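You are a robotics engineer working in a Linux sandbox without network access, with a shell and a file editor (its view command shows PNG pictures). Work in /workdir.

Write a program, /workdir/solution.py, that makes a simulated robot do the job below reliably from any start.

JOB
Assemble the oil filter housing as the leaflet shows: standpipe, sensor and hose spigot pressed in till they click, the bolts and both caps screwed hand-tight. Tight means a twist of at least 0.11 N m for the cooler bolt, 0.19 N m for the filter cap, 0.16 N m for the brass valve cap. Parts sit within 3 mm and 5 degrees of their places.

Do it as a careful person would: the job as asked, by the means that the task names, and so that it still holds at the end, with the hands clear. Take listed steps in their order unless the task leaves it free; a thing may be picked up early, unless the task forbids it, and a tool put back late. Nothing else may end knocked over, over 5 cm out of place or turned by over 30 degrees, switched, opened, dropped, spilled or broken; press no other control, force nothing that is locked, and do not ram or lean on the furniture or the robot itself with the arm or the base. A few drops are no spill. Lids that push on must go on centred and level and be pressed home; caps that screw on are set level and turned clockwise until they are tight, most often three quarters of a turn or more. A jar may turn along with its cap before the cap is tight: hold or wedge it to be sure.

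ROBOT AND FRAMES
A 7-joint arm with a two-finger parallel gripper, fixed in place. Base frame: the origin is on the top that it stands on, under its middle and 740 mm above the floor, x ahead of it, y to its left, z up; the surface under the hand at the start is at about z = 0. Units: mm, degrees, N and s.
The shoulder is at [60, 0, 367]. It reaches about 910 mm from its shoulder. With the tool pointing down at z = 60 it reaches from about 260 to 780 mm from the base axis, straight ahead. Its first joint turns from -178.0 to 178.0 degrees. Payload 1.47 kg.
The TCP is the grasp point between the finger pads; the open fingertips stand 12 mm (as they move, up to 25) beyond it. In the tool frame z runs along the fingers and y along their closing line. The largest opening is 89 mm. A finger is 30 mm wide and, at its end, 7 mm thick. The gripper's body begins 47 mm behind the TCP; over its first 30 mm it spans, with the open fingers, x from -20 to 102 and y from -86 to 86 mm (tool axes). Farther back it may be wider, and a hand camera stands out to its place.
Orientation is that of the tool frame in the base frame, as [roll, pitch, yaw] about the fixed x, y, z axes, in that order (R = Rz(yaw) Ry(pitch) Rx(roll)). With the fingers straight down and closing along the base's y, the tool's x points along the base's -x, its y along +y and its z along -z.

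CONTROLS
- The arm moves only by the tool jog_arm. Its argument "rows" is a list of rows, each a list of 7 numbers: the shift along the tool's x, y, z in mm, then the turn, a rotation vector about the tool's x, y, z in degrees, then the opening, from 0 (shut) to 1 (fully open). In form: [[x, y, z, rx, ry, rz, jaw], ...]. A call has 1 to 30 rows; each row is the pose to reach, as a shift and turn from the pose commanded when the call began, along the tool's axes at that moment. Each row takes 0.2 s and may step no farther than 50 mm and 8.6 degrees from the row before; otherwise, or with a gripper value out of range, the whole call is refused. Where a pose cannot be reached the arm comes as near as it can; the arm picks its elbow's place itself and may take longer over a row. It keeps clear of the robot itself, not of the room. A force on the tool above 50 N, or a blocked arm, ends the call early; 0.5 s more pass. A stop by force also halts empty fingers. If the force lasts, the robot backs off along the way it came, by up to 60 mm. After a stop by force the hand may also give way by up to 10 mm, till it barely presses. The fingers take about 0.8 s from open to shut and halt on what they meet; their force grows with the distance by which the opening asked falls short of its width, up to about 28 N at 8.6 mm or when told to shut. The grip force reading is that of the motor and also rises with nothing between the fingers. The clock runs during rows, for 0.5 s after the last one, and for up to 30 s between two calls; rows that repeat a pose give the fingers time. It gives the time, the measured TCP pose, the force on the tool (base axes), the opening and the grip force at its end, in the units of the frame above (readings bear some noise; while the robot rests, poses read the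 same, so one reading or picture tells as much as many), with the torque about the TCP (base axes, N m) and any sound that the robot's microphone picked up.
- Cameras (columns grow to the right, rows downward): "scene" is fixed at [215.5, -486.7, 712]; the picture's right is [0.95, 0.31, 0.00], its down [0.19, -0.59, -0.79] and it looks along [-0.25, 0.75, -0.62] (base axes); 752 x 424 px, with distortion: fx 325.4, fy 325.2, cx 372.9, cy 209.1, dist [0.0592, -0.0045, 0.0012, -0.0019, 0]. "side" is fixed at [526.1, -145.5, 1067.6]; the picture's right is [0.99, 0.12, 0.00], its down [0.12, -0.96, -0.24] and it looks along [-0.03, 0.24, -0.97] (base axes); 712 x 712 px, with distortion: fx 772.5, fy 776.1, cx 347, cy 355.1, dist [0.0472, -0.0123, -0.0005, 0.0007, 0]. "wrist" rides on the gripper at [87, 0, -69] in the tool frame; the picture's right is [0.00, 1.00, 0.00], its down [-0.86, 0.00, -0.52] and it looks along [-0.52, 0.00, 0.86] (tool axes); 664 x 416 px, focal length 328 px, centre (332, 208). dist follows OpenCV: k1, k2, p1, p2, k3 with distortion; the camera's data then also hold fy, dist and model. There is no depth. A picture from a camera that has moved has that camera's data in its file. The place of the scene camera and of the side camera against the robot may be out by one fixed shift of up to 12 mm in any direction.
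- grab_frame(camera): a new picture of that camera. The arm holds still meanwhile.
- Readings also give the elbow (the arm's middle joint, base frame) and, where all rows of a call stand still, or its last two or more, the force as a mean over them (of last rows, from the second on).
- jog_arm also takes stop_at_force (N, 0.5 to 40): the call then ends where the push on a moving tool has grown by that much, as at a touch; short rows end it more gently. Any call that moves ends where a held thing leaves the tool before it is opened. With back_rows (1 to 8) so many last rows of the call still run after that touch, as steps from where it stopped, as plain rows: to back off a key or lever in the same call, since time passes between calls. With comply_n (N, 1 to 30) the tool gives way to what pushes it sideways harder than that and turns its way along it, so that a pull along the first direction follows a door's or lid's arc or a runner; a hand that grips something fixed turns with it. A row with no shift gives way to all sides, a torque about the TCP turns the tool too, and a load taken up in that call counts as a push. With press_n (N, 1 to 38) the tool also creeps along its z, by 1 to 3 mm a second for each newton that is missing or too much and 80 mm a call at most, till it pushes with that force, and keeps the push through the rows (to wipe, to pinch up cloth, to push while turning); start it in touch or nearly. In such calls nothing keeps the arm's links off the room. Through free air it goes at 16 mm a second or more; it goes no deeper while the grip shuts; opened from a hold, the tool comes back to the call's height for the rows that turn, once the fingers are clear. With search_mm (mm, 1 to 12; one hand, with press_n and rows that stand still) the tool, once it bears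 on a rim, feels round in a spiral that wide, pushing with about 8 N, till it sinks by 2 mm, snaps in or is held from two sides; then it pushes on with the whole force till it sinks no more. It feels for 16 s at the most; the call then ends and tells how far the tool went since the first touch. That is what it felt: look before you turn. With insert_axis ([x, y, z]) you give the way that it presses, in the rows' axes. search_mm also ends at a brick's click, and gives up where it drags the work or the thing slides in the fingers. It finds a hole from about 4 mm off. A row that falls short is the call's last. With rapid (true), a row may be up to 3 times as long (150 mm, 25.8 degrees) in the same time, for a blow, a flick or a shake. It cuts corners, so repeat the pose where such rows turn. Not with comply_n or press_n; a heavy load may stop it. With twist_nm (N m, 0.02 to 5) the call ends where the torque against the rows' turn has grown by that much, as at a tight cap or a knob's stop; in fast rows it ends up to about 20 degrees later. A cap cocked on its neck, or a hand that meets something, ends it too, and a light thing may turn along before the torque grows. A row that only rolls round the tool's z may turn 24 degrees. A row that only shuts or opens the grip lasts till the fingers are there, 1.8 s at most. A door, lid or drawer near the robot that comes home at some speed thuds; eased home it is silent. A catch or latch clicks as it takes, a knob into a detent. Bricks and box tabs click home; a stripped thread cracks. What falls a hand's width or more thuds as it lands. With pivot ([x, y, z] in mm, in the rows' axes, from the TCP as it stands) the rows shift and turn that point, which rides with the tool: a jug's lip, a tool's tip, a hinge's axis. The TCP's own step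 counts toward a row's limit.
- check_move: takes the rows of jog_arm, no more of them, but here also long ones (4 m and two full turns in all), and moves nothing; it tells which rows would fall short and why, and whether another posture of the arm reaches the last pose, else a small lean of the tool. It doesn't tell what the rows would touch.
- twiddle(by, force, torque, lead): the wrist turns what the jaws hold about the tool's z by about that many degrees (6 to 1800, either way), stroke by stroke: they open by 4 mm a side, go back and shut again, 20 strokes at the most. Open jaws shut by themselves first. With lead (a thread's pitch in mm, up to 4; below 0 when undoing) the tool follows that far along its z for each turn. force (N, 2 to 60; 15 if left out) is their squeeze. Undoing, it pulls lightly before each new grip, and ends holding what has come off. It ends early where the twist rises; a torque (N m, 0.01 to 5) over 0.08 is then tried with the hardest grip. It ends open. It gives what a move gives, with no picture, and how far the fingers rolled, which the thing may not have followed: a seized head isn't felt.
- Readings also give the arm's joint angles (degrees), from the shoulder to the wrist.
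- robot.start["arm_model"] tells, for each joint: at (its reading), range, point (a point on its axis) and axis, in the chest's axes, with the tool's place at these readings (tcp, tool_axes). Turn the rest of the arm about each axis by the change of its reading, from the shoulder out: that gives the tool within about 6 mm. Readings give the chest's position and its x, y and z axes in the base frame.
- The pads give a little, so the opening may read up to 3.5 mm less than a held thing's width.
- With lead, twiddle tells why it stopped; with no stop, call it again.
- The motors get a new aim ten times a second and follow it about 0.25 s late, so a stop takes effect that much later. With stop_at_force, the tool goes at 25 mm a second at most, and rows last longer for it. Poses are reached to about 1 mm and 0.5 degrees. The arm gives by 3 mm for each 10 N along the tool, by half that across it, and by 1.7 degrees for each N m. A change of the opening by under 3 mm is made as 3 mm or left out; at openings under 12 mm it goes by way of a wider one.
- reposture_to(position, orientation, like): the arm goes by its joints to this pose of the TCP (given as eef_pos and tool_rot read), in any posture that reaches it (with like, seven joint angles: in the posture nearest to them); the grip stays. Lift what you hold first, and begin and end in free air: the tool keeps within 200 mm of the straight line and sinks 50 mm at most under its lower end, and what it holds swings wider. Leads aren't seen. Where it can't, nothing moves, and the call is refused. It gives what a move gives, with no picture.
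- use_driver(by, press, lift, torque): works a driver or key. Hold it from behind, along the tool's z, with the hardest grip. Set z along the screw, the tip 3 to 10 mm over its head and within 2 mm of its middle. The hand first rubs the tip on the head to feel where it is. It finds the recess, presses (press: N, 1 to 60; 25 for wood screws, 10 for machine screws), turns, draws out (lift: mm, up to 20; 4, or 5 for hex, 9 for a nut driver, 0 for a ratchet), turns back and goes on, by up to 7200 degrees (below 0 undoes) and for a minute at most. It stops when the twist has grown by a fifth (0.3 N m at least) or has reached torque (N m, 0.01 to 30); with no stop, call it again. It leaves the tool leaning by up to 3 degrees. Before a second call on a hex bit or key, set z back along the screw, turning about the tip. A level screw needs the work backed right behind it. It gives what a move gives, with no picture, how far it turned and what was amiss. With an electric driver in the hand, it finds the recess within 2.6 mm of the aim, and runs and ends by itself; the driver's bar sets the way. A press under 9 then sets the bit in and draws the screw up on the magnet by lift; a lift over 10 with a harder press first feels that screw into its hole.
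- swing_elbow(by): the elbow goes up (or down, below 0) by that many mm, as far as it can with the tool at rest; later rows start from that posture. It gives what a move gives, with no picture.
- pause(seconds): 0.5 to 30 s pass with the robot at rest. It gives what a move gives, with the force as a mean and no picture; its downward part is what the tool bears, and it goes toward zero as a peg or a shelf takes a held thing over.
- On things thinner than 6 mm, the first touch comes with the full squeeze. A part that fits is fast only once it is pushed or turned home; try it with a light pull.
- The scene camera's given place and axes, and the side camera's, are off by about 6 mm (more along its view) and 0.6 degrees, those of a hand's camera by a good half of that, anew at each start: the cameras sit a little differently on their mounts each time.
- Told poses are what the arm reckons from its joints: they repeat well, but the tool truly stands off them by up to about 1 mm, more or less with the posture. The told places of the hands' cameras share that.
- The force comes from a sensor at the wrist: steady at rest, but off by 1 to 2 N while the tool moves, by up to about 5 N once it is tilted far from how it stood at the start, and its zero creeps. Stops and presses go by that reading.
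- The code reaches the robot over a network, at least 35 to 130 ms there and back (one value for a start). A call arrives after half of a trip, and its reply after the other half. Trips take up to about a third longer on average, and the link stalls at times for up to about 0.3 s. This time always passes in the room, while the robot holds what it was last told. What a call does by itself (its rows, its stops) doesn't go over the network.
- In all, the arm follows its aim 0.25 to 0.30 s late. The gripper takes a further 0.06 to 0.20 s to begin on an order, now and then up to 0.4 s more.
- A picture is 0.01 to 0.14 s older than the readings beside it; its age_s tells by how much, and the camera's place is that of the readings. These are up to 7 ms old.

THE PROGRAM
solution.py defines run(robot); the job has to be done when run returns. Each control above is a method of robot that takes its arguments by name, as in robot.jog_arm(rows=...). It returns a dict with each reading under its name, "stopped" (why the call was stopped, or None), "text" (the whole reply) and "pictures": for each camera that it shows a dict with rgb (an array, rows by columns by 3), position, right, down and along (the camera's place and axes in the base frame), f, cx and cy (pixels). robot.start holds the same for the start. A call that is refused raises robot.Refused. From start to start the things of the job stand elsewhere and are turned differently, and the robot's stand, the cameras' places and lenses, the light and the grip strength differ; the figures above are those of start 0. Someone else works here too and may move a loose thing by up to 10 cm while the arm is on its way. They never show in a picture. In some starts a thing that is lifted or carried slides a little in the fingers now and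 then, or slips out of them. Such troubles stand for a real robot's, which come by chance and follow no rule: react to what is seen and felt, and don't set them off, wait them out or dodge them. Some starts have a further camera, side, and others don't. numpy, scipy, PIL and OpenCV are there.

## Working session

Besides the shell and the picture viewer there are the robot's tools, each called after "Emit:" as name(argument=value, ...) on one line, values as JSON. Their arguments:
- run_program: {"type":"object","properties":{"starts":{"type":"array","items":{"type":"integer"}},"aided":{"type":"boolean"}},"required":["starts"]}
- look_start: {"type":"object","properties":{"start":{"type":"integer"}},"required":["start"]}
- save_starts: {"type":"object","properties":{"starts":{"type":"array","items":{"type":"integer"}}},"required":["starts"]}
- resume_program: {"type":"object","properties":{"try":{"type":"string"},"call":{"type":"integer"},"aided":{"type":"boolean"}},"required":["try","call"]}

Start 0 reads:
t: 0.0
eef_pos: [314.3, 412.8, 356.9]
tool_rot: [180.0, 0.0, 179.9]
contact_force: [0.0, 0.0, 0.0]
moment: [0.0, 0.0, 0.0]
finger_gap: 88.8
finger_force: 0.1
joint angles: [52.7, 1.9, 5.8, 109.8, -0.2, 68.3, -121.4]
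elbow: [93.1, 52.0, 658.0]
chest position: [-0.1, 0.1, 367.0]
chest axes: [[1.0, -0.0004, 0.0], [0.0004, 1.0, 0.0], [0.0, 0.0, 1.0]]
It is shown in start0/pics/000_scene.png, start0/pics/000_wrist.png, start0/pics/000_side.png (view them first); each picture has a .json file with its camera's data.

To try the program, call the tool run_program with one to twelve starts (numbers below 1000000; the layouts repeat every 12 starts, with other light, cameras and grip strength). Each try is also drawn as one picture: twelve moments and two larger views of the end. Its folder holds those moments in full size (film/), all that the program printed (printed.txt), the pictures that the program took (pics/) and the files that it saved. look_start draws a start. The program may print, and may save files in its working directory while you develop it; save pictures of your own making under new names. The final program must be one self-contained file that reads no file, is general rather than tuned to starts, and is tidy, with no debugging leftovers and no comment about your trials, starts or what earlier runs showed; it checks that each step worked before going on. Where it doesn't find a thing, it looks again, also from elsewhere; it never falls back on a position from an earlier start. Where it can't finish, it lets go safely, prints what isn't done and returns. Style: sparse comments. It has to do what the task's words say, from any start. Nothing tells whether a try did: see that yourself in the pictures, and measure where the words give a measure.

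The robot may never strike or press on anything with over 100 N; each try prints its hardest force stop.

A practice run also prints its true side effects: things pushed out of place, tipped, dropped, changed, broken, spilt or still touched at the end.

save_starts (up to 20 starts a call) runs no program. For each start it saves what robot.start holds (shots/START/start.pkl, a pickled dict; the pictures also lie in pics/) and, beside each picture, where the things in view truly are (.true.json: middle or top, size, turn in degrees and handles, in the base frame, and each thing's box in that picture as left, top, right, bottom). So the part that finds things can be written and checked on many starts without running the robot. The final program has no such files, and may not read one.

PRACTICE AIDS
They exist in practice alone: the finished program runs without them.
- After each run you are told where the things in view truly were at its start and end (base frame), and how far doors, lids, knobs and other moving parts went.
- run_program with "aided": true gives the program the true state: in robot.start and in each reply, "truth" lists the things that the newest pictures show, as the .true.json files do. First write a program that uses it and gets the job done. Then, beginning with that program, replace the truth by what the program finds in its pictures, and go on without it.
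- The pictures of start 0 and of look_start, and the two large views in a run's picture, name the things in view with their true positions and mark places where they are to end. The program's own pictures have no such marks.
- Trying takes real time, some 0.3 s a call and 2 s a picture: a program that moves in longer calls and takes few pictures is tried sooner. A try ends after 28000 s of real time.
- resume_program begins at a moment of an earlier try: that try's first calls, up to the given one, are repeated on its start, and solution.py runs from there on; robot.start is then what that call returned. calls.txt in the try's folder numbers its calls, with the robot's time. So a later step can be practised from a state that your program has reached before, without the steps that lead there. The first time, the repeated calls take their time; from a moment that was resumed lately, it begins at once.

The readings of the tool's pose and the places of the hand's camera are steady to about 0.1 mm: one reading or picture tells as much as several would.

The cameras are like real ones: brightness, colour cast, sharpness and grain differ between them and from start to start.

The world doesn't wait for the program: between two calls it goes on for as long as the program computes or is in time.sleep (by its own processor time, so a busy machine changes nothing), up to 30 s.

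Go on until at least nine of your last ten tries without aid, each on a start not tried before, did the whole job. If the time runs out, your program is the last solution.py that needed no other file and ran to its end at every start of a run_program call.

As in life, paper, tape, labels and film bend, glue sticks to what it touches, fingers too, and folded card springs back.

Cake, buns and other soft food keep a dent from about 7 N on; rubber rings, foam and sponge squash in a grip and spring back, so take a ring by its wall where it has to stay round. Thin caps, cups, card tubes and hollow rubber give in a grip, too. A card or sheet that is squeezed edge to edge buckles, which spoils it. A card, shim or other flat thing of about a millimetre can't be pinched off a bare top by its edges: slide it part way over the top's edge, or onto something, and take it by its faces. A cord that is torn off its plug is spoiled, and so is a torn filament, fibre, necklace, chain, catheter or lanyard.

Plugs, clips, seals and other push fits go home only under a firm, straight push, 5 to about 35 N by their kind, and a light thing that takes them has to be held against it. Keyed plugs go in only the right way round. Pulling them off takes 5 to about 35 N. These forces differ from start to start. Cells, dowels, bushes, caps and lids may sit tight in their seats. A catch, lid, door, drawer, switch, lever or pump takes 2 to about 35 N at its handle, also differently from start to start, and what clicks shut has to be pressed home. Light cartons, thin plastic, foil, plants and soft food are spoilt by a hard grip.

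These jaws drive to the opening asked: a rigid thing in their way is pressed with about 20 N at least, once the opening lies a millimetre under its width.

```bash
cd /workdir; ls -laR . | head -50; cat start0/pics/*.json; nproc; free -g; python3 -c "import numpy, scipy, cv2, PIL; print(numpy.__version__, scipy.__version__, cv2.__version__, PIL.__version__)"
```

```text
.:
total 16
drwxr-xr-x  4 agent agent 4096 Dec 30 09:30 .
drwxr-xr-x 22 root  root  4096 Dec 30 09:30 ..
drwxr-xr-x  2 agent agent 4096 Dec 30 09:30 pics
drwxr-xr-x  3 agent agent 4096 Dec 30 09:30 start0

./pics:
total 8
drwxr-xr-x 2 agent agent 4096 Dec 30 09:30 .
drwxr-xr-x 4 agent agent 4096 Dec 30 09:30 ..

./start0:
total 12
drwxr-xr-x 3 agent agent 4096 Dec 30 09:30 .
drwxr-xr-x 4 agent agent 4096 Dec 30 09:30 ..
drwxr-xr-x 2 agent agent 4096 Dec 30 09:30 pics

./start0/pics:
total 1544
drwxr-xr-x 2 agent agent   4096 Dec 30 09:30 .
drwxr-xr-x 3 agent agent   4096 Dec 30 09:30 ..
-rw-r--r-- 1 agent agent    274 Jan  1  1970 000_scene.json
-rw-r--r-- 1 agent agent 497406 Jan  1  1970 000_scene.png
-rw-r--r-- 1 agent agent    275 Jan  1  1970 000_side.json
-rw-r--r-- 1 agent agent 612970 Jan  1  1970 000_side.png
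-rw-r--r-- 1 agent agent    194 Jan  1  1970 000_wrist.json
-rw-r--r-- 1 agent agent 445321 Jan  1  1970 000_wrist.png
{"position": [215.5, -486.7, 712.0], "right": [0.9491, 0.3149, 0.0], "down": [0.1949, -0.5873, -0.7855], "along": [-0.2474, 0.7455, -0.6188], "f": 325.4, "cx": 372.9, "cy": 209.1, "fy": 325.2, "dist": [0.0592, -0.0045, 0.0012, -0.0019, 0], "model": "radial", "age_s": 0.025}{"position": [526.1, -145.5, 1067.6], "right": [0.9924, 0.1232, 0.0], "down": [0.1196, -0.9633, -0.2403], "along": [-0.0296, 0.2384, -0.9707], "f": 772.5, "cx": 347.0, "cy": 355.1, "fy": 776.1, "dist": [0.0472, -0.0123, -0.0005, 0.0007, 0], "model": "radial", "age_s": 0.023}{"position": [227.5, 413.0, 425.6], "right": [0.0025, 1.0, -0.0018], "down": [0.8559, -0.0012, 0.5173], "along": [0.5173, -0.0028, -0.8559], "f": 327.9, "cx": 332.0, "cy": 208.0, "age_s": 0.021}2
               total        used        free      shared  buff/cache   available
Mem:               3           0           3           0           0           3
Swap:              0           0           0
2.3.5 1.16.1 4.12.0 12.3.0
```

View /workdir/start0/pics/000_scene.png

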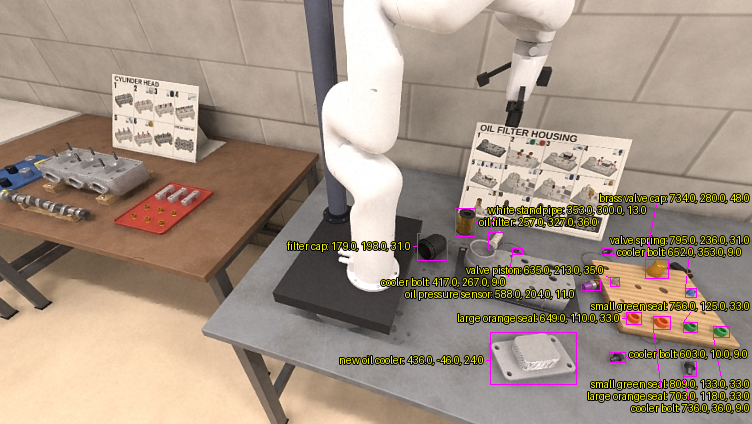

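View /workdir/start0/pics/000_wrist.png

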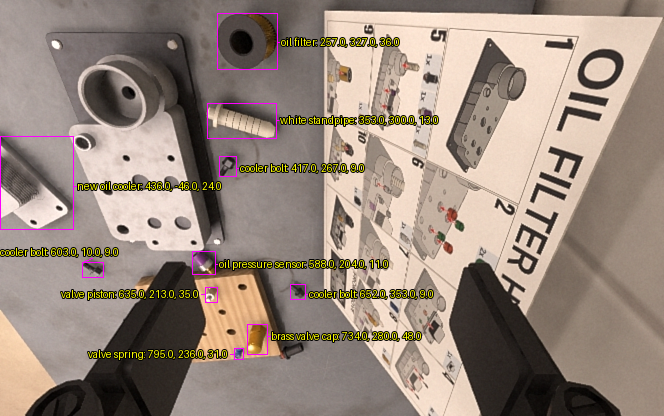

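View /workdir/start0/pics/000_side.png

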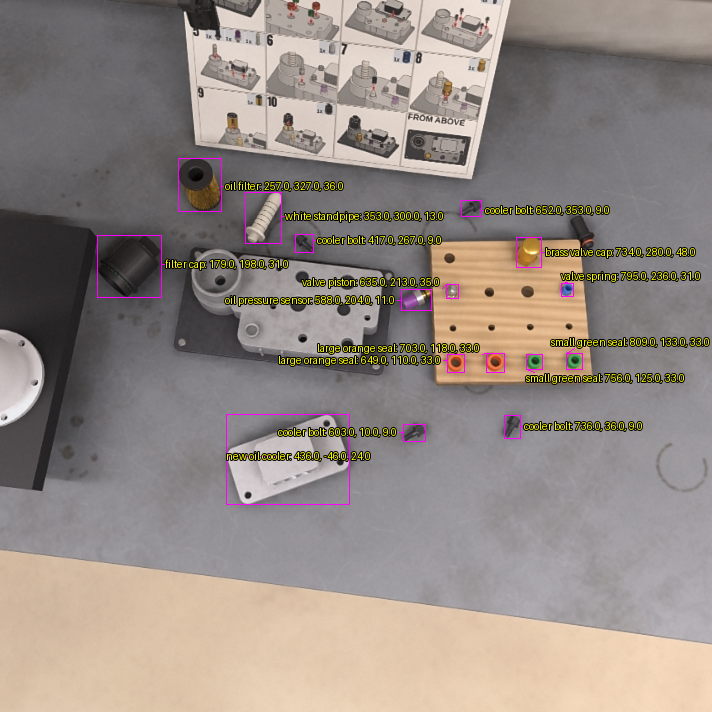

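Emit:
save_starts(starts=[0,1,2,3,4,5,6,7,8,9,10,11])

```text
shots/0: start.pkl, pics/000_scene.true.json, pics/000_wrist.true.json, pics/000_side.true.json
shots/1: start.pkl, pics/000_scene.true.json, pics/000_wrist.true.json, pics/000_side.true.json
shots/2: start.pkl, pics/000_scene.true.json, pics/000_wrist.true.json, pics/000_side.true.json
shots/3: start.pkl, pics/000_scene.true.json, pics/000_wrist.true.json, pics/000_side.true.json
shots/4: start.pkl, pics/000_scene.true.json, pics/000_wrist.true.json, pics/000_side.true.json
shots/5: start.pkl, pics/000_scene.true.json, pics/000_wrist.true.json, pics/000_side.true.json
shots/6: start.pkl, pics/000_scene.true.json, pics/000_wrist.true.json, pics/000_side.true.json
shots/7: start.pkl, pics/000_scene.true.json, pics/000_wrist.true.json, pics/000_side.true.json
shots/8: start.pkl, pics/000_scene.true.json, pics/000_wrist.true.json, pics/000_side.true.json
shots/9: start.pkl, pics/000_scene.true.json, pics/000_wrist.true.json, pics/000_side.true.json
shots/10: start.pkl, pics/000_scene.true.json, pics/000_wrist.true.json, pics/000_side.true.json
shots/11: start.pkl, pics/000_scene.true.json, pics/000_wrist.true.json, pics/000_side.true.json
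```

```bash
cd /workdir; ls -R shots/0; cat shots/0/pics/000_side.true.json; echo; python3 -c "
import pickle
d=pickle.load(open('shots/0/start.pkl','rb'))
for k,v in d.items():
    if k=='pictures':
        for c,p in v.items(): print(c,{a:(b.shape if hasattr(b,'shape') else b) for a,b in p.items()})
    else: print(k,':',v)
"
```

```text
shots/0:
pics
start.pkl

shots/0/pics:
000_scene.json
000_scene.png
000_scene.true.json
000_side.json
000_side.png
000_side.true.json
000_wrist.json
000_wrist.png
000_wrist.true.json
{"time_s": 0.0, "things": [{"name": "large orange seal", "centre": [649.0, 110.0, 33.0], "size": [21.0, 21.0, 14.0], "yaw": 8.0, "tilt": 0, "foot_top_z": [26.0, 40.0], "box": [447, 354, 464, 372]}, {"name": "small green seal", "centre": [756.0, 125.0, 33.0], "size": [17.0, 17.0, 14.0], "yaw": 8.0, "tilt": 0, "foot_top_z": [26.0, 40.0], "box": [526, 354, 542, 369]}, {"name": "small green seal", "centre": [809.0, 133.0, 33.0], "size": [17.0, 17.0, 14.0], "yaw": 8.0, "tilt": 0, "foot_top_z": [26.0, 40.0], "box": [566, 353, 582, 369]}, {"name": "large orange seal", "centre": [703.0, 118.0, 33.0], "size": [21.0, 21.0, 14.0], "yaw": 8.0, "tilt": 0, "foot_top_z": [26.0, 40.0], "box": [486, 353, 504, 372]}, {"name": "new oil cooler", "centre": [436.0, -46.0, 24.0], "size": [156.0, 80.0, 47.0], "yaw": -153.0, "tilt": 0, "foot_top_z": [0.0, 47.0], "box": [226, 414, 349, 504]}, {"name": "oil filter", "centre": [257.0, 327.0, 36.0], "size": [47.0, 47.0, 72.0], "yaw": -23.0, "tilt": 0, "foot_top_z": [0.0, 72.0], "box": [178, 158, 221, 211]}, {"name": "valve piston", "centre": [635.0, 213.0, 35.0], "size": [14.0, 14.0, 28.0], "yaw": 8.0, "tilt": 0, "foot_top_z": [21.0, 49.0], "box": [446, 284, 458, 298]}, {"name": "valve spring", "centre": [795.0, 236.0, 31.0], "size":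 [13.0, 13.0, 19.0], "yaw": 8.0, "tilt": 0, "foot_top_z": [21.0, 40.0], "box": [561, 283, 573, 296]}, {"name": "cooler bolt", "centre": [603.0, 10.0, 9.0], "size": [17.0, 17.0, 30.0], "yaw": 128.0, "tilt": 90, "foot_top_z": [-2.0, 19.0], "box": [403, 424, 425, 441]}, {"name": "cooler bolt", "centre": [736.0, 36.0, 9.0], "size": [17.0, 17.0, 30.0], "yaw": 68.0, "tilt": 90, "foot_top_z": [0.0, 17.0], "box": [504, 415, 520, 438]}, {"name": "cooler bolt", "centre": [417.0, 267.0, 9.0], "size": [17.0, 17.0, 30.0], "yaw": -37.0, "tilt": 90, "foot_top_z": [0.0, 17.0], "box": [295, 234, 313, 252]}, {"name": "cooler bolt", "centre": [652.0, 353.0, 9.0], "size": [17.0, 17.0, 30.0], "yaw": -141.0, "tilt": 90, "foot_top_z": [0.0, 17.0], "box": [461, 200, 481, 216]}, {"name": "white standpipe", "centre": [353.0, 300.0, 13.0], "size": [30.0, 30.0, 84.0], "yaw": 8.0, "tilt": 95, "foot_top_z": [-8.0, 33.0], "box": [245, 192, 281, 243]}, {"name": "filter cap", "centre": [179.0, 198.0, 31.0], "size": [65.0, 65.0, 80.0], "yaw": 58.0, "tilt": 94, "foot_top_z": [-4.0, 66.0], "box": [97, 235, 161, 297]}, {"name": "brass valve cap", "centre": [734.0, 280.0, 48.0], "size": [27.0, 31.0, 44.0], "yaw": 8.0, "tilt": 0, "foot_top_z": [26.0, 70.0], "box": [516, 237, 541, 267]}, {"name": "oil pressure sensor", "centre": [588.0, 204.0, 11.0], "size": [22.0, 22.0, 42.0], "yaw": 115.0, "tilt": 96, "foot_top_z": [-6.0, 29.0], "box": [401, 289, 431, 310]}]}
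stopped : None
text : t: 0.0
eef_pos: [314.3, 412.8, 356.9]
tool_rot: [180.0, 0.0, 179.9]
contact_force: [0.0, 0.0, 0.0]
moment: [0.0, 0.0, 0.0]
finger_gap: 88.8
finger_force: 0.1
joint angles: [52.7, 1.9, 5.8, 109.8, -0.2, 68.3, -121.4]
elbow: [93.1, 52.0, 658.0]
chest position: [-0.1, 0.1, 367.0]
chest axes: [[1.0, -0.0004, 0.0], [0.0004, 1.0, 0.0], [0.0, 0.0, 1.0]]
t : 0.0
eef_pos : [314.3, 412.8, 356.9]
tool_rot : [180.0, 0.0, 179.9]
contact_force : [0.0, 0.0, 0.0]
moment : [0.0, 0.0, 0.0]
finger_gap : 88.8
finger_force : 0.1
joint angles : [52.7, 1.9, 5.8, 109.8, -0.2, 68.3, -121.4]
elbow : [93.1, 52.0, 658.0]
chest position : [-0.1, 0.1, 367.0]
chest axes : [[1.0, -0.0004, 0.0], [0.0004, 1.0, 0.0], [0.0, 0.0, 1.0]]
scene {'position': (3,), 'right': (3,), 'down': (3,), 'along': (3,), 'f': 325.4, 'cx': 372.9, 'cy': 209.1, 'fy': 325.2, 'dist': (5,), 'model': 'radial', 'age_s': 0.025, 'rgb': (424, 752, 3)}
wrist {'position': (3,), 'right': (3,), 'down': (3,), 'along': (3,), 'f': 327.9, 'cx': 332.0, 'cy': 208.0, 'age_s': 0.021, 'rgb': (416, 664, 3)}
side {'position': (3,), 'right': (3,), 'down': (3,), 'along': (3,), 'f': 772.5, 'cx': 347.0, 'cy': 355.1, 'fy': 776.1, 'dist': (5,), 'model': 'radial', 'age_s': 0.023, 'rgb': (712, 712, 3)}
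arm_model : {'at': [52.7, 1.88, 5.8, 109.78, -0.22, 68.34, -121.37], 'range': [[-175.0, 175.0], [-116.0, 118.0], [-175.0, 175.0], [-3.0, 181.0], [-175.0, 175.0], [-95.0, 178.0], [-175.0, 175.0]], 'point': [[60.0, 0.0, 0.0], [60.0, 0.0, 0.0], [65.8, 7.6, 292.9], [93.2, 52.4, 291.2], [274.3, 348.3, 236.9], [274.3, 348.3, 236.9], [314.0, 413.1, 139.9]], 'axis': [[0.0, 0.0, 1.0], [-0.7955, 0.6059, 0.0], [0.0198, 0.026, 0.9995], [-0.8526, 0.5225, 0.0033], [0.4846, 0.7931, -0.3689], [-0.8534, 0.5213, -0.0002], [0.0003, 0.0, -1.0]], 'slides': [False, False, False, False, False, False, False], 'tcp': [314.0, 413.1, -9.9], 'tool_axes': [[-1.0, 0.0008, -0.0003], [0.0008, 1.0, 0.0], [0.0003, 0.0, -1.0]]}
```

```bash
cd /workdir; python3 -c "
import pickle,json,glob
for s in range(12):
    d=pickle.load(open(f'shots/{s}/start.pkl','rb'))
    print('== start',s,d['eef_pos'],d['tool_rot'],d['joint angles'],[(c,p['rgb'].shape,[round(x) for x in p['position']],p['f']) for c,p in d['pictures'].items()])
    seen={}
    for f in sorted(glob.glob(f'shots/{s}/pics/*.true.json')):
        for t in json.load(open(f))['things']:
            seen[(t['name'],tuple(t['centre']))]=t
    for k,t in sorted(seen.items()):
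        print('   ',t['name'],t['centre'],t['size'],t['yaw'],t['tilt'],t['foot_top_z'], {a:b for a,b in t.items() if a not in ('name','centre','size','yaw','tilt','foot_top_z','box')} or '')
"
```

```text
== start 0 [314.3, 412.8, 356.9] [180.0, 0.0, 179.9] [52.7, 1.9, 5.8, 109.8, -0.2, 68.3, -121.4] [('scene', (424, 752, 3), [216, -487, 712], 325.4), ('wrist', (416, 664, 3), [228, 413, 426], 327.9), ('side', (712, 712, 3), [526, -146, 1068], 772.5)]
    brass valve cap [734.0, 280.0, 48.0] [27.0, 31.0, 44.0] 8.0 0 [26.0, 70.0] 
    cooler bolt [417.0, 267.0, 9.0] [17.0, 17.0, 30.0] -37.0 90 [0.0, 17.0] 
    cooler bolt [603.0, 10.0, 9.0] [17.0, 17.0, 30.0] 128.0 90 [-2.0, 19.0] 
    cooler bolt [652.0, 353.0, 9.0] [17.0, 17.0, 30.0] -141.0 90 [0.0, 17.0] 
    cooler bolt [736.0, 36.0, 9.0] [17.0, 17.0, 30.0] 68.0 90 [0.0, 17.0] 
    filter cap [179.0, 198.0, 31.0] [65.0, 65.0, 80.0] 58.0 94 [-4.0, 66.0] 
    large orange seal [649.0, 110.0, 33.0] [21.0, 21.0, 14.0] 8.0 0 [26.0, 40.0] 
    large orange seal [703.0, 118.0, 33.0] [21.0, 21.0, 14.0] 8.0 0 [26.0, 40.0] 
    new oil cooler [436.0, -46.0, 24.0] [156.0, 80.0, 47.0] -153.0 0 [0.0, 47.0] 
    oil filter [257.0, 327.0, 36.0] [47.0, 47.0, 72.0] -23.0 0 [0.0, 72.0] 
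    oil pressure sensor [588.0, 204.0, 11.0] [22.0, 22.0, 42.0] 115.0 96 [-6.0, 29.0] 
    small green seal [756.0, 125.0, 33.0] [17.0, 17.0, 14.0] 8.0 0 [26.0, 40.0] 
    small green seal [809.0, 133.0, 33.0] [17.0, 17.0, 14.0] 8.0 0 [26.0, 40.0] 
    valve piston [635.0, 213.0, 35.0] [14.0, 14.0, 28.0] 8.0 0 [21.0, 49.0] 
    valve spring [795.0, 236.0, 31.0] [13.0, 13.0, 19.0] 8.0 0 [21.0, 40.0] 
    white standpipe [353.0, 300.0, 13.0] [30.0, 30.0, 84.0] 8.0 95 [-8.0, 33.0] 
== start 1 [371.0, -229.5, 376.3] [-180.0, 0.0, 180.0] [-42.3, -17.6, 5.1, 126.7, 1.7, 70.9, 142.0] [('scene', (424, 752, 3), [393, 492, 709], 264.2), ('wrist', (416, 664, 3), [284, -230, 445], 327.9), ('side', (712, 712, 3), [17, -917, 850], 710.1)]
    brass valve cap [418.0, -612.0, 48.0] [27.0, 31.0, 44.0] -90.0 0 [26.0, 70.0] 
    cooler bolt [39.0, -682.0, 9.0] [17.0, 17.0, 30.0] -70.0 90 [0.0, 17.0] 
    cooler bolt [89.0, -437.0, 9.0] [17.0, 17.0, 30.0] 44.0 90 [-1.0, 18.0] 
    cooler bolt [189.0, -669.0, 9.0] [17.0, 17.0, 30.0] -54.0 90 [0.0, 17.0] 
    cooler bolt [378.0, -397.0, 9.0] [17.0, 17.0, 30.0] -79.0 90 [0.0, 17.0] 
    filter cap [558.0, -82.0, 31.0] [65.0, 65.0, 80.0] 180.0 94 [-4.0, 66.0] 
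    large orange seal [262.0, -559.0, 33.0] [21.0, 21.0, 14.0] -90.0 0 [26.0, 40.0] 
    large orange seal [262.0, -505.0, 33.0] [21.0, 21.0, 14.0] -90.0 0 [26.0, 40.0] 
    new oil cooler [178.0, -10.0, 24.0] [156.0, 80.0, 47.0] -92.0 0 [0.0, 47.0] 
    oil filter [385.0, -47.0, 36.0] [47.0, 47.0, 72.0] -147.0 0 [0.0, 72.0] 
    oil pressure sensor [403.0, -317.0, 11.0] [22.0, 22.0, 42.0] 81.0 96 [-2.0, 24.0] 
    small green seal [262.0, -613.0, 33.0] [17.0, 17.0, 14.0] -90.0 0 [26.0, 40.0] 
    small green seal [263.0, -667.0, 33.0] [17.0, 17.0, 14.0] -90.0 0 [26.0, 40.0] 
    valve piston [366.0, -504.0, 35.0] [14.0, 14.0, 28.0] -90.0 0 [21.0, 49.0] 
    valve spring [367.0, -666.0, 31.0] [13.0, 13.0, 19.0] -90.0 0 [21.0, 40.0] 
    white standpipe [128.0, -344.0, 13.0] [30.0, 30.0, 84.0] -20.0 95 [-12.0, 37.0] 
== start 2 [507.7, -164.4, 279.4] [-180.0, -0.2, -180.0] [4.2, 4.9, -24.9, 119.9, 2.4, 55.9, 158.1] [('scene', (424, 752, 3), [64, 645, 713], 273.3), ('wrist', (416, 664, 3), [421, -164, 348], 327.9), ('side', (712, 712, 3), [42, 349, 872], 754.3)]
    brass valve cap [275.0, 47.0, 48.0] [27.0, 31.0, 44.0] -180.0 0 [26.0, 70.0] 
    cooler bolt [277.0, 257.0, 9.0] [17.0, 17.0, 30.0] -5.0 90 [0.0, 17.0] 
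    cooler bolt [401.0, 278.0, 9.0] [17.0, 17.0, 30.0] 139.0 90 [0.0, 17.0] 
    cooler bolt [409.0, -33.0, 9.0] [17.0, 17.0, 30.0] 67.0 90 [0.0, 17.0] 
    cooler bolt [514.0, 273.0, 9.0] [17.0, 17.0, 30.0] 80.0 90 [0.0, 17.0] 
    filter cap [741.0, 2.0, 31.0] [65.0, 65.0, 80.0] -9.0 94 [-4.0, 66.0] 
    large orange seal [329.0, 203.0, 33.0] [21.0, 21.0, 14.0] -180.0 0 [26.0, 40.0] 
    large orange seal [383.0, 203.0, 33.0] [21.0, 21.0, 14.0] -180.0 0 [26.0, 40.0] 
    new oil cooler [864.0, 232.0, 24.0] [156.0, 80.0, 47.0] -145.0 0 [0.0, 47.0] 
    oil filter [839.0, -56.0, 36.0] [47.0, 47.0, 72.0] 135.0 0 [0.0, 72.0] 
    oil pressure sensor [622.0, -35.0, 11.0] [22.0, 22.0, 42.0] -71.0 96 [-6.0, 29.0] 
    small green seal [221.0, 203.0, 33.0] [17.0, 17.0, 14.0] 180.0 0 [26.0, 40.0] 
    small green seal [275.0, 203.0, 33.0] [17.0, 17.0, 14.0] 180.0 0 [26.0, 40.0] 
    valve piston [383.0, 99.0, 35.0] [14.0, 14.0, 28.0] 180.0 0 [21.0, 49.0] 
    valve spring [221.0, 99.0, 31.0] [13.0, 13.0, 19.0] 180.0 0 [21.0, 40.0] 
    white standpipe [431.0, 109.0, 13.0] [30.0, 30.0, 84.0] 153.0 95 [-8.0, 33.0] 
== start 3 [454.5, -150.8, 290.8] [180.0, -0.1, -179.9] [-52.1, -7.6, 30.3, 130.3, 4.6, 56.4, 155.3] [('scene', (424, 752, 3), [61, 493, 551], 271.3), ('wrist', (416, 664, 3), [368, -151, 360], 327.9), ('side', (712, 712, 3), [415, -526, 1025], 766.0)]
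    brass valve cap [690.0, -227.0, 48.0] [27.0, 31.0, 44.0] -42.0 0 [26.0, 70.0] 
    cooler bolt [364.0, -323.0, 9.0] [17.0, 17.0, 30.0] -131.0 90 [0.0, 17.0] 
    cooler bolt [533.0, -437.0, 9.0] [17.0, 17.0, 30.0] 108.0 90 [0.0, 17.0] 
    cooler bolt [577.0, -61.0, 9.0] [17.0, 17.0, 30.0] -25.0 90 [0.0, 17.0] 
    cooler bolt [751.0, -388.0, 9.0] [17.0, 17.0, 30.0] 4.0 90 [0.0, 17.0] 
    filter cap [222.0, 192.0, 31.0] [65.0, 65.0, 80.0] -108.0 94 [-4.0, 66.0] 
    large orange seal [505.0, -271.0, 33.0] [21.0, 21.0, 14.0] -42.0 0 [26.0, 40.0] 
    large orange seal [545.0, -307.0, 33.0] [21.0, 21.0, 14.0] -42.0 0 [26.0, 40.0] 
    new oil cooler [236.0, -126.0, 24.0] [156.0, 80.0, 47.0] -45.0 0 [0.0, 47.0] 
    oil filter [440.0, 8.0, 36.0] [47.0, 47.0, 72.0] 48.0 0 [0.0, 72.0] 
    oil pressure sensor [512.0, -103.0, 19.0] [22.0, 22.0, 42.0] 139.0 96 [6.0, 32.0] 
    small green seal [585.0, -343.0, 33.0] [17.0, 17.0, 14.0] -42.0 0 [26.0, 40.0] 
    small green seal [625.0, -379.0, 33.0] [17.0, 17.0, 14.0] -42.0 0 [26.0, 40.0] 
    valve piston [575.0, -194.0, 35.0] [14.0, 14.0, 28.0] -42.0 0 [21.0, 49.0] 
    valve spring [695.0, -302.0, 31.0] [13.0, 13.0, 19.0] -42.0 0 [21.0, 40.0] 
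    white standpipe [755.0, -195.0, 13.0] [30.0, 30.0, 84.0] -162.0 95 [-8.0, 33.0] 
== start 4 [492.0, -17.1, 358.6] [-180.0, 0.0, 179.9] [85.7, -39.4, -70.3, 118.1, -37.4, 79.9, -151.8] [('scene', (424, 752, 3), [228, 495, 708], 255.7), ('wrist', (416, 664, 3), [405, -17, 427], 327.9), ('side', (712, 712, 3), [141, 12, 1069], 833.7)]
    brass valve cap [720.0, 302.0, 48.0] [27.0, 31.0, 44.0] -6.0 0 [26.0, 70.0] 
    cooler bolt [480.0, 293.0, 17.0] [17.0, 17.0, 30.0] 145.0 90 [8.0, 25.0] 
    cooler bolt [570.0, -13.0, 9.0] [17.0, 17.0, 30.0] 88.0 90 [0.0, 17.0] 
    cooler bolt [660.0, 441.0, 9.0] [17.0, 17.0, 30.0] -30.0 90 [0.0, 17.0] 
    cooler bolt [836.0, 230.0, 9.0] [17.0, 17.0, 30.0] -107.0 90 [0.0, 17.0] 
    filter cap [297.0, 92.0, 31.0] [65.0, 65.0, 80.0] 30.0 94 [-4.0, 66.0] 
    large orange seal [596.0, 158.0, 33.0] [21.0, 21.0, 14.0] -6.0 0 [26.0, 40.0] 
    large orange seal [650.0, 153.0, 33.0] [21.0, 21.0, 14.0] -6.0 0 [26.0, 40.0] 
    new oil cooler [236.0, 376.0, 24.0] [156.0, 80.0, 47.0] -12.0 0 [0.0, 47.0] 
    oil filter [371.0, 359.0, 36.0] [47.0, 47.0, 72.0] -16.0 0 [0.0, 72.0] 
    oil pressure sensor [442.0, 312.0, 11.0] [22.0, 22.0, 42.0] 43.0 96 [-4.0, 26.0] 
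    small green seal [703.0, 147.0, 33.0] [17.0, 17.0, 14.0] -6.0 0 [26.0, 40.0] 
    small green seal [757.0, 141.0, 33.0] [17.0, 17.0, 14.0] -6.0 0 [26.0, 40.0] 
    valve piston [607.0, 262.0, 35.0] [14.0, 14.0, 28.0] -6.0 0 [21.0, 49.0] 
    valve spring [768.0, 244.0, 31.0] [13.0, 13.0, 19.0] -6.0 0 [21.0, 40.0] 
    white standpipe [608.0, 59.0, 13.0] [30.0, 30.0, 84.0] 91.0 95 [-8.0, 33.0] 
== start 5 [343.2, 117.2, 316.0] [180.0, 0.0, -180.0] [55.4, -36.9, -28.7, 147.5, -18.3, 67.0, -140.9] [('scene', (424, 752, 3), [54, 491, 548], 221.4), ('wrist', (416, 664, 3), [256, 117, 384], 327.9), ('side', (712, 712, 3), [760, -250, 848], 804.1)]
    brass valve cap [625.0, 353.0, 48.0] [27.0, 31.0, 44.0] 0.0 0 [26.0, 70.0] 
    cooler bolt [291.0, 129.0, 9.0] [17.0, 17.0, 30.0] 172.0 90 [0.0, 17.0] 
    cooler bolt [473.0, 415.0, 9.0] [17.0, 17.0, 30.0] 97.0 90 [0.0, 17.0] 
    cooler bolt [512.0, 134.0, 7.0] [17.0, 17.0, 30.0] 81.0 75 [-8.0, 23.0] 
    cooler bolt [551.0, 426.0, 9.0] [17.0, 17.0, 30.0] -143.0 90 [0.0, 17.0] 
    filter cap [223.0, 378.0, 31.0] [65.0, 65.0, 80.0] 144.0 94 [-4.0, 66.0] 
    large orange seal [517.0, 197.0, 33.0] [21.0, 21.0, 14.0] 0.0 0 [26.0, 40.0] 
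    large orange seal [571.0, 197.0, 33.0] [21.0, 21.0, 14.0] 0.0 0 [26.0, 40.0] 
    new oil cooler [-43.0, 356.0, 24.0] [156.0, 80.0, 47.0] 145.0 0 [0.0, 47.0] 
    oil filter [361.0, 421.0, 36.0] [47.0, 47.0, 72.0] -143.0 0 [0.0, 72.0] 
    oil pressure sensor [716.0, 148.0, 11.0] [22.0, 22.0, 42.0] 83.0 96 [-2.0, 24.0] 
    small green seal [625.0, 197.0, 33.0] [17.0, 17.0, 14.0] 0.0 0 [26.0, 40.0] 
    small green seal [679.0, 197.0, 33.0] [17.0, 17.0, 14.0] 0.0 0 [26.0, 40.0] 
    valve piston [517.0, 301.0, 35.0] [14.0, 14.0, 28.0] 0.0 0 [21.0, 49.0] 
    valve spring [679.0, 301.0, 31.0] [13.0, 13.0, 19.0] 0.0 0 [21.0, 40.0] 
    white standpipe [498.0, 88.0, 13.0] [30.0, 30.0, 84.0] -171.0 95 [-11.0, 36.0] 
== start 6 [391.5, 39.8, 376.3] [180.0, 0.0, 180.0] [78.6, -53.3, -50.0, 132.3, -37.9, 88.8, -135.9] [('scene', (424, 752, 3), [228, -492, 709], 253.7), ('wrist', (416, 664, 3), [305, 39, 445], 327.9), ('side', (712, 712, 3), [340, -428, 1099], 815.7)]
    brass valve cap [656.0, -228.0, 48.0] [27.0, 31.0, 44.0] -45.0 0 [26.0, 70.0] 
    cooler bolt [345.0, -266.0, 9.0] [17.0, 17.0, 30.0] 8.0 90 [0.0, 17.0] 
    cooler bolt [537.0, -41.0, 9.0] [17.0, 17.0, 30.0] 169.0 90 [0.0, 17.0] 
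    cooler bolt [571.0, -498.0, 9.0] [17.0, 17.0, 30.0] 166.0 90 [0.0, 17.0] 
    cooler bolt [603.0, -65.0, 9.0] [17.0, 17.0, 30.0] -45.0 90 [0.0, 17.0] 
    filter cap [225.0, 330.0, 31.0] [65.0, 65.0, 80.0] 97.0 94 [-4.0, 66.0] 
    large orange seal [470.0, -262.0, 33.0] [21.0, 21.0, 14.0] -45.0 0 [26.0, 40.0] 
    large orange seal [508.0, -300.0, 33.0] [21.0, 21.0, 14.0] -45.0 0 [26.0, 40.0] 
    new oil cooler [167.0, -145.0, 24.0] [156.0, 80.0, 47.0] -152.0 0 [0.0, 47.0] 
    oil filter [247.0, 110.0, 36.0] [47.0, 47.0, 72.0] 81.0 0 [0.0, 72.0] 
    oil pressure sensor [441.0, 53.0, 11.0] [22.0, 22.0, 42.0] -59.0 96 [-4.0, 26.0] 
    small green seal [546.0, -338.0, 33.0] [17.0, 17.0, 14.0] -45.0 0 [26.0, 40.0] 
    small green seal [584.0, -376.0, 33.0] [17.0, 17.0, 14.0] -45.0 0 [26.0, 40.0] 
    valve piston [543.0, -188.0, 35.0] [14.0, 14.0, 28.0] -45.0 0 [21.0, 49.0] 
    valve spring [658.0, -303.0, 31.0] [13.0, 13.0, 19.0] -45.0 0 [21.0, 40.0] 
    white standpipe [402.0, -248.0, 13.0] [30.0, 30.0, 84.0] -76.0 95 [-11.0, 36.0] 
== start 7 [404.3, 137.2, 364.4] [179.9, 0.1, 180.0] [72.4, -29.2, -42.5, 130.4, -20.1, 72.9, -140.1] [('scene', (424, 752, 3), [398, 488, 550], 240.1), ('wrist', (416, 664, 3), [318, 137, 433], 327.9), ('side', (712, 712, 3), [326, -272, 1428], 829.7)]
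    brass valve cap [684.0, 256.0, 48.0] [27.0, 31.0, 44.0] 0.0 0 [26.0, 70.0] 
    cooler bolt [504.0, 178.0, 11.0] [17.0, 17.0, 30.0] -10.0 111 [-2.0, 25.0] 
    cooler bolt [522.0, 135.0, 7.0] [17.0, 17.0, 30.0] 14.0 75 [-8.0, 22.0] 
    cooler bolt [640.0, -69.0, 9.0] [17.0, 17.0, 30.0] 106.0 90 [0.0, 17.0] 
    cooler bolt [683.0, 383.0, 9.0] [17.0, 17.0, 30.0] -29.0 90 [0.0, 17.0] 
    filter cap [5.0, 394.0, 31.0] [65.0, 65.0, 80.0] 11.0 94 [-4.0, 66.0] 
    large orange seal [576.0, 100.0, 33.0] [21.0, 21.0, 14.0] 0.0 0 [26.0, 40.0] 
    large orange seal [630.0, 100.0, 33.0] [21.0, 21.0, 14.0] 0.0 0 [26.0, 40.0] 
    new oil cooler [290.0, -49.0, 24.0] [156.0, 80.0, 47.0] 89.0 0 [0.0, 47.0] 
    oil filter [118.0, 305.0, 36.0] [47.0, 47.0, 72.0] 154.0 0 [0.0, 72.0] 
    oil pressure sensor [469.0, 265.0, 11.0] [22.0, 22.0, 42.0] 106.0 96 [-2.0, 24.0] 
    small green seal [684.0, 100.0, 33.0] [17.0, 17.0, 14.0] 0.0 0 [26.0, 40.0] 
    small green seal [738.0, 100.0, 33.0] [17.0, 17.0, 14.0] 0.0 0 [26.0, 40.0] 
    valve piston [576.0, 204.0, 35.0] [14.0, 14.0, 28.0] 0.0 0 [21.0, 49.0] 
    valve spring [738.0, 204.0, 31.0] [13.0, 13.0, 19.0] 0.0 0 [21.0, 40.0] 
    white standpipe [823.0, 192.0, 13.0] [30.0, 30.0, 84.0] -31.0 95 [-8.0, 33.0] 
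== start 8 [-103.5, 346.1, 355.5] [180.0, 0.0, 180.0] [108.7, -17.9, 6.0, 130.3, 2.0, 67.4, -66.5] [('scene', (424, 752, 3), [393, 504, 547], 221.4), ('wrist', (416, 664, 3), [-190, 346, 424], 327.9), ('side', (712, 712, 3), [350, 200, 1093], 680.5)]
    brass valve cap [192.0, 621.0, 48.0] [27.0, 31.0, 44.0] 45.0 0 [26.0, 70.0] 
    cooler bolt [116.0, 647.0, 9.0] [17.0, 17.0, 30.0] -91.0 90 [0.0, 17.0] 
    cooler bolt [226.0, 257.0, 9.0] [17.0, 17.0, 30.0] 79.0 90 [0.0, 17.0] 
    cooler bolt [394.0, 586.0, 9.0] [17.0, 17.0, 30.0] -163.0 90 [0.0, 17.0] 
    cooler bolt [464.0, 577.0, 9.0] [17.0, 17.0, 30.0] -113.0 90 [0.0, 17.0] 
    filter cap [-213.0, 305.0, 31.0] [65.0, 65.0, 80.0] 97.0 94 [-4.0, 66.0] 
    large orange seal [226.0, 434.0, 33.0] [21.0, 21.0, 14.0] 45.0 0 [26.0, 40.0] 
    large orange seal [264.0, 472.0, 33.0] [21.0, 21.0, 14.0] 45.0 0 [26.0, 40.0] 
    new oil cooler [-239.0, 90.0, 24.0] [156.0, 80.0, 47.0] -121.0 0 [0.0, 47.0] 
    oil filter [-71.0, 443.0, 36.0] [47.0, 47.0, 72.0] 72.0 0 [0.0, 72.0] 
    oil pressure sensor [254.0, 301.0, 11.0] [22.0, 22.0, 42.0] 106.0 96 [-6.0, 29.0] 
    small green seal [303.0, 511.0, 33.0] [17.0, 17.0, 14.0] 45.0 0 [26.0, 40.0] 
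    small green seal [341.0, 549.0, 33.0] [17.0, 17.0, 14.0] 45.0 0 [26.0, 40.0] 
    valve piston [153.0, 508.0, 35.0] [14.0, 14.0, 28.0] 45.0 0 [21.0, 49.0] 
    valve spring [267.0, 622.0, 31.0] [13.0, 13.0, 19.0] 45.0 0 [21.0, 40.0] 
    white standpipe [302.0, 688.0, 13.0] [30.0, 30.0, 84.0] -72.0 95 [-8.0, 33.0] 
== start 9 [414.6, 205.5, 331.3] [-180.0, 0.0, 179.9] [54.1, -12.4, -22.5, 128.4, -5.2, 63.2, -145.5] [('scene', (424, 752, 3), [401, 492, 707], 248.8), ('wrist', (416, 664, 3), [328, 205, 400], 327.9), ('side', (712, 712, 3), [879, -251, 766], 801.4)]
    brass valve cap [675.0, 353.0, 48.0] [27.0, 31.0, 44.0] 0.0 0 [26.0, 70.0] 
    cooler bolt [341.0, 173.0, 9.0] [17.0, 17.0, 30.0] -90.0 67 [-6.0, 24.0] 
    cooler bolt [381.0, 412.0, 9.0] [17.0, 17.0, 30.0] 47.0 90 [0.0, 17.0] 
    cooler bolt [607.0, 546.0, 9.0] [17.0, 17.0, 30.0] 51.0 90 [0.0, 17.0] 
    cooler bolt [718.0, 137.0, 9.0] [17.0, 17.0, 30.0] 24.0 90 [0.0, 17.0] 
    filter cap [255.0, 376.0, 31.0] [65.0, 65.0, 80.0] -93.0 94 [-4.0, 66.0] 
    large orange seal [567.0, 197.0, 33.0] [21.0, 21.0, 14.0] 0.0 0 [26.0, 40.0] 
    large orange seal [621.0, 197.0, 33.0] [21.0, 21.0, 14.0] 0.0 0 [26.0, 40.0] 
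    new oil cooler [63.0, 274.0, 24.0] [156.0, 80.0, 47.0] 24.0 0 [0.0, 47.0] 
    oil filter [352.0, 101.0, 36.0] [47.0, 47.0, 72.0] -106.0 0 [0.0, 72.0] 
    oil pressure sensor [810.0, 261.0, 11.0] [22.0, 22.0, 42.0] 133.0 96 [-2.0, 24.0] 
    small green seal [675.0, 197.0, 33.0] [17.0, 17.0, 14.0] 0.0 0 [26.0, 40.0] 
    small green seal [729.0, 197.0, 33.0] [17.0, 17.0, 14.0] 0.0 0 [26.0, 40.0] 
    valve piston [567.0, 301.0, 35.0] [14.0, 14.0, 28.0] 0.0 0 [21.0, 49.0] 
    valve spring [729.0, 301.0, 31.0] [13.0, 13.0, 19.0] 0.0 0 [21.0, 40.0] 
    white standpipe [521.0, 262.0, 13.0] [30.0, 30.0, 84.0] 179.0 95 [-12.0, 37.0] 
== start 10 [416.9, 317.3, 319.3] [179.9, 0.1, -179.9] [35.7, 1.9, 6.0, 116.0, -0.2, 62.0, -138.2] [('scene', (424, 752, 3), [221, 492, 547], 275.8), ('wrist', (416, 664, 3), [330, 317, 388], 327.9), ('side', (712, 712, 3), [741, -46, 950], 753.8)]
    brass valve cap [525.0, 353.0, 48.0] [27.0, 31.0, 44.0] 0.0 0 [26.0, 70.0] 
    cooler bolt [215.0, 366.0, 9.0] [17.0, 17.0, 30.0] -84.0 98 [-3.0, 21.0] 
    cooler bolt [529.0, 440.0, 9.0] [17.0, 17.0, 30.0] 31.0 90 [0.0, 17.0] 
    cooler bolt [564.0, 110.0, 9.0] [17.0, 17.0, 30.0] -155.0 90 [0.0, 17.0] 
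    cooler bolt [655.0, 324.0, 9.0] [17.0, 17.0, 30.0] 123.0 90 [0.0, 17.0] 
    filter cap [-160.0, 391.0, 31.0] [65.0, 65.0, 80.0] -33.0 94 [-4.0, 66.0] 
    large orange seal [417.0, 197.0, 33.0] [21.0, 21.0, 14.0] 0.0 0 [26.0, 40.0] 
    large orange seal [471.0, 197.0, 33.0] [21.0, 21.0, 14.0] 0.0 0 [26.0, 40.0] 
    new oil cooler [13.0, 393.0, 24.0] [156.0, 80.0, 47.0] 3.0 0 [0.0, 47.0] 
    oil filter [226.0, 415.0, 36.0] [47.0, 47.0, 72.0] -45.0 0 [0.0, 72.0] 
    oil pressure sensor [666.0, 241.0, 11.0] [22.0, 22.0, 42.0] 177.0 96 [-2.0, 24.0] 
    small green seal [525.0, 197.0, 33.0] [17.0, 17.0, 14.0] 0.0 0 [26.0, 40.0] 
    small green seal [579.0, 197.0, 33.0] [17.0, 17.0, 14.0] 0.0 0 [26.0, 40.0] 
    valve piston [417.0, 301.0, 35.0] [14.0, 14.0, 28.0] 0.0 0 [21.0, 49.0] 
    valve spring [579.0, 301.0, 31.0] [13.0, 13.0, 19.0] 0.0 0 [21.0, 40.0] 
    white standpipe [359.0, 365.0, 13.0] [30.0, 30.0, 84.0] 54.0 95 [-8.0, 33.0] 
== start 11 [346.5, -258.6, 269.1] [179.8, 0.1, 179.8] [-48.6, -11.8, 6.2, 139.4, 1.9, 52.3, 136.5] [('scene', (424, 752, 3), [397, 487, 551], 312.6), ('wrist', (416, 664, 3), [260, -259, 338], 327.9), ('side', (712, 712, 3), [690, -194, 1065], 676.4)]
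    brass valve cap [736.0, 235.0, 48.0] [27.0, 31.0, 44.0] 0.0 0 [26.0, 70.0] 
    cooler bolt [369.0, 186.0, 17.0] [17.0, 17.0, 30.0] 171.0 90 [8.0, 25.0] 
    cooler bolt [475.0, 315.0, 9.0] [17.0, 17.0, 30.0] -101.0 90 [0.0, 17.0] 
    cooler bolt [751.0, 358.0, 9.0] [17.0, 17.0, 30.0] -112.0 90 [0.0, 17.0] 
    cooler bolt [865.0, 129.0, 9.0] [17.0, 17.0, 30.0] -120.0 90 [0.0, 17.0] 
    filter cap [52.0, 308.0, 31.0] [65.0, 65.0, 80.0] 25.0 94 [-4.0, 66.0] 
    large orange seal [628.0, 79.0, 33.0] [21.0, 21.0, 14.0] 0.0 0 [26.0, 40.0] 
    large orange seal [682.0, 79.0, 33.0] [21.0, 21.0, 14.0] 0.0 0 [26.0, 40.0] 
    new oil cooler [209.0, 113.0, 24.0] [156.0, 80.0, 47.0] 27.0 0 [0.0, 47.0] 
    oil filter [248.0, 257.0, 36.0] [47.0, 47.0, 72.0] 21.0 0 [0.0, 72.0] 
    oil pressure sensor [761.0, 27.0, 11.0] [22.0, 22.0, 42.0] -55.0 96 [-2.0, 25.0] 
    small green seal [736.0, 79.0, 33.0] [17.0, 17.0, 14.0] 0.0 0 [26.0, 40.0] 
    small green seal [790.0, 78.0, 33.0] [17.0, 17.0, 14.0] 0.0 0 [26.0, 40.0] 
    valve piston [628.0, 183.0, 35.0] [14.0, 14.0, 28.0] 0.0 0 [21.0, 49.0] 
    valve spring [790.0, 182.0, 31.0] [13.0, 13.0, 19.0] 0.0 0 [21.0, 40.0] 
    white standpipe [747.0, -17.0, 13.0] [30.0, 30.0, 84.0] 70.0 95 [-8.0, 33.0] 
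```

```bash
cd /workdir; mkdir -p v; python3 -c "
import pickle,cv2,numpy as np
for cam in ['scene','side','wrist']:
  for part in range(2):
    ims=[]
    for s in range(6*part,6*part+6):
        d=pickle.load(open(f'shots/{s}/start.pkl','rb'))
        im=d['pictures'][cam]['rgb'][:,:,::-1].copy()
        W,H={'scene':(752,424),'side':(640,640),'wrist':(664,416)}[cam]
        sc=min(W/im.shape[1],H/im.shape[0]); im=cv2.resize(im,None,fx=sc,fy=sc)
        c=np.zeros((H,W,3),np.uint8); c[:im.shape[0],:im.shape[1]]=im[:H,:W]
        cv2.putText(c,str(s),(5,25),0,1,(0,0,255),2)
        ims.append(c)
    n=3 if cam=='side' else 2
    cv2.imwrite(f'v/{cam}{part}.png',np.vstack([np.hstack(ims[i:i+n]) for i in range(0,6,n)]))
"
```

```text
(no output)
```

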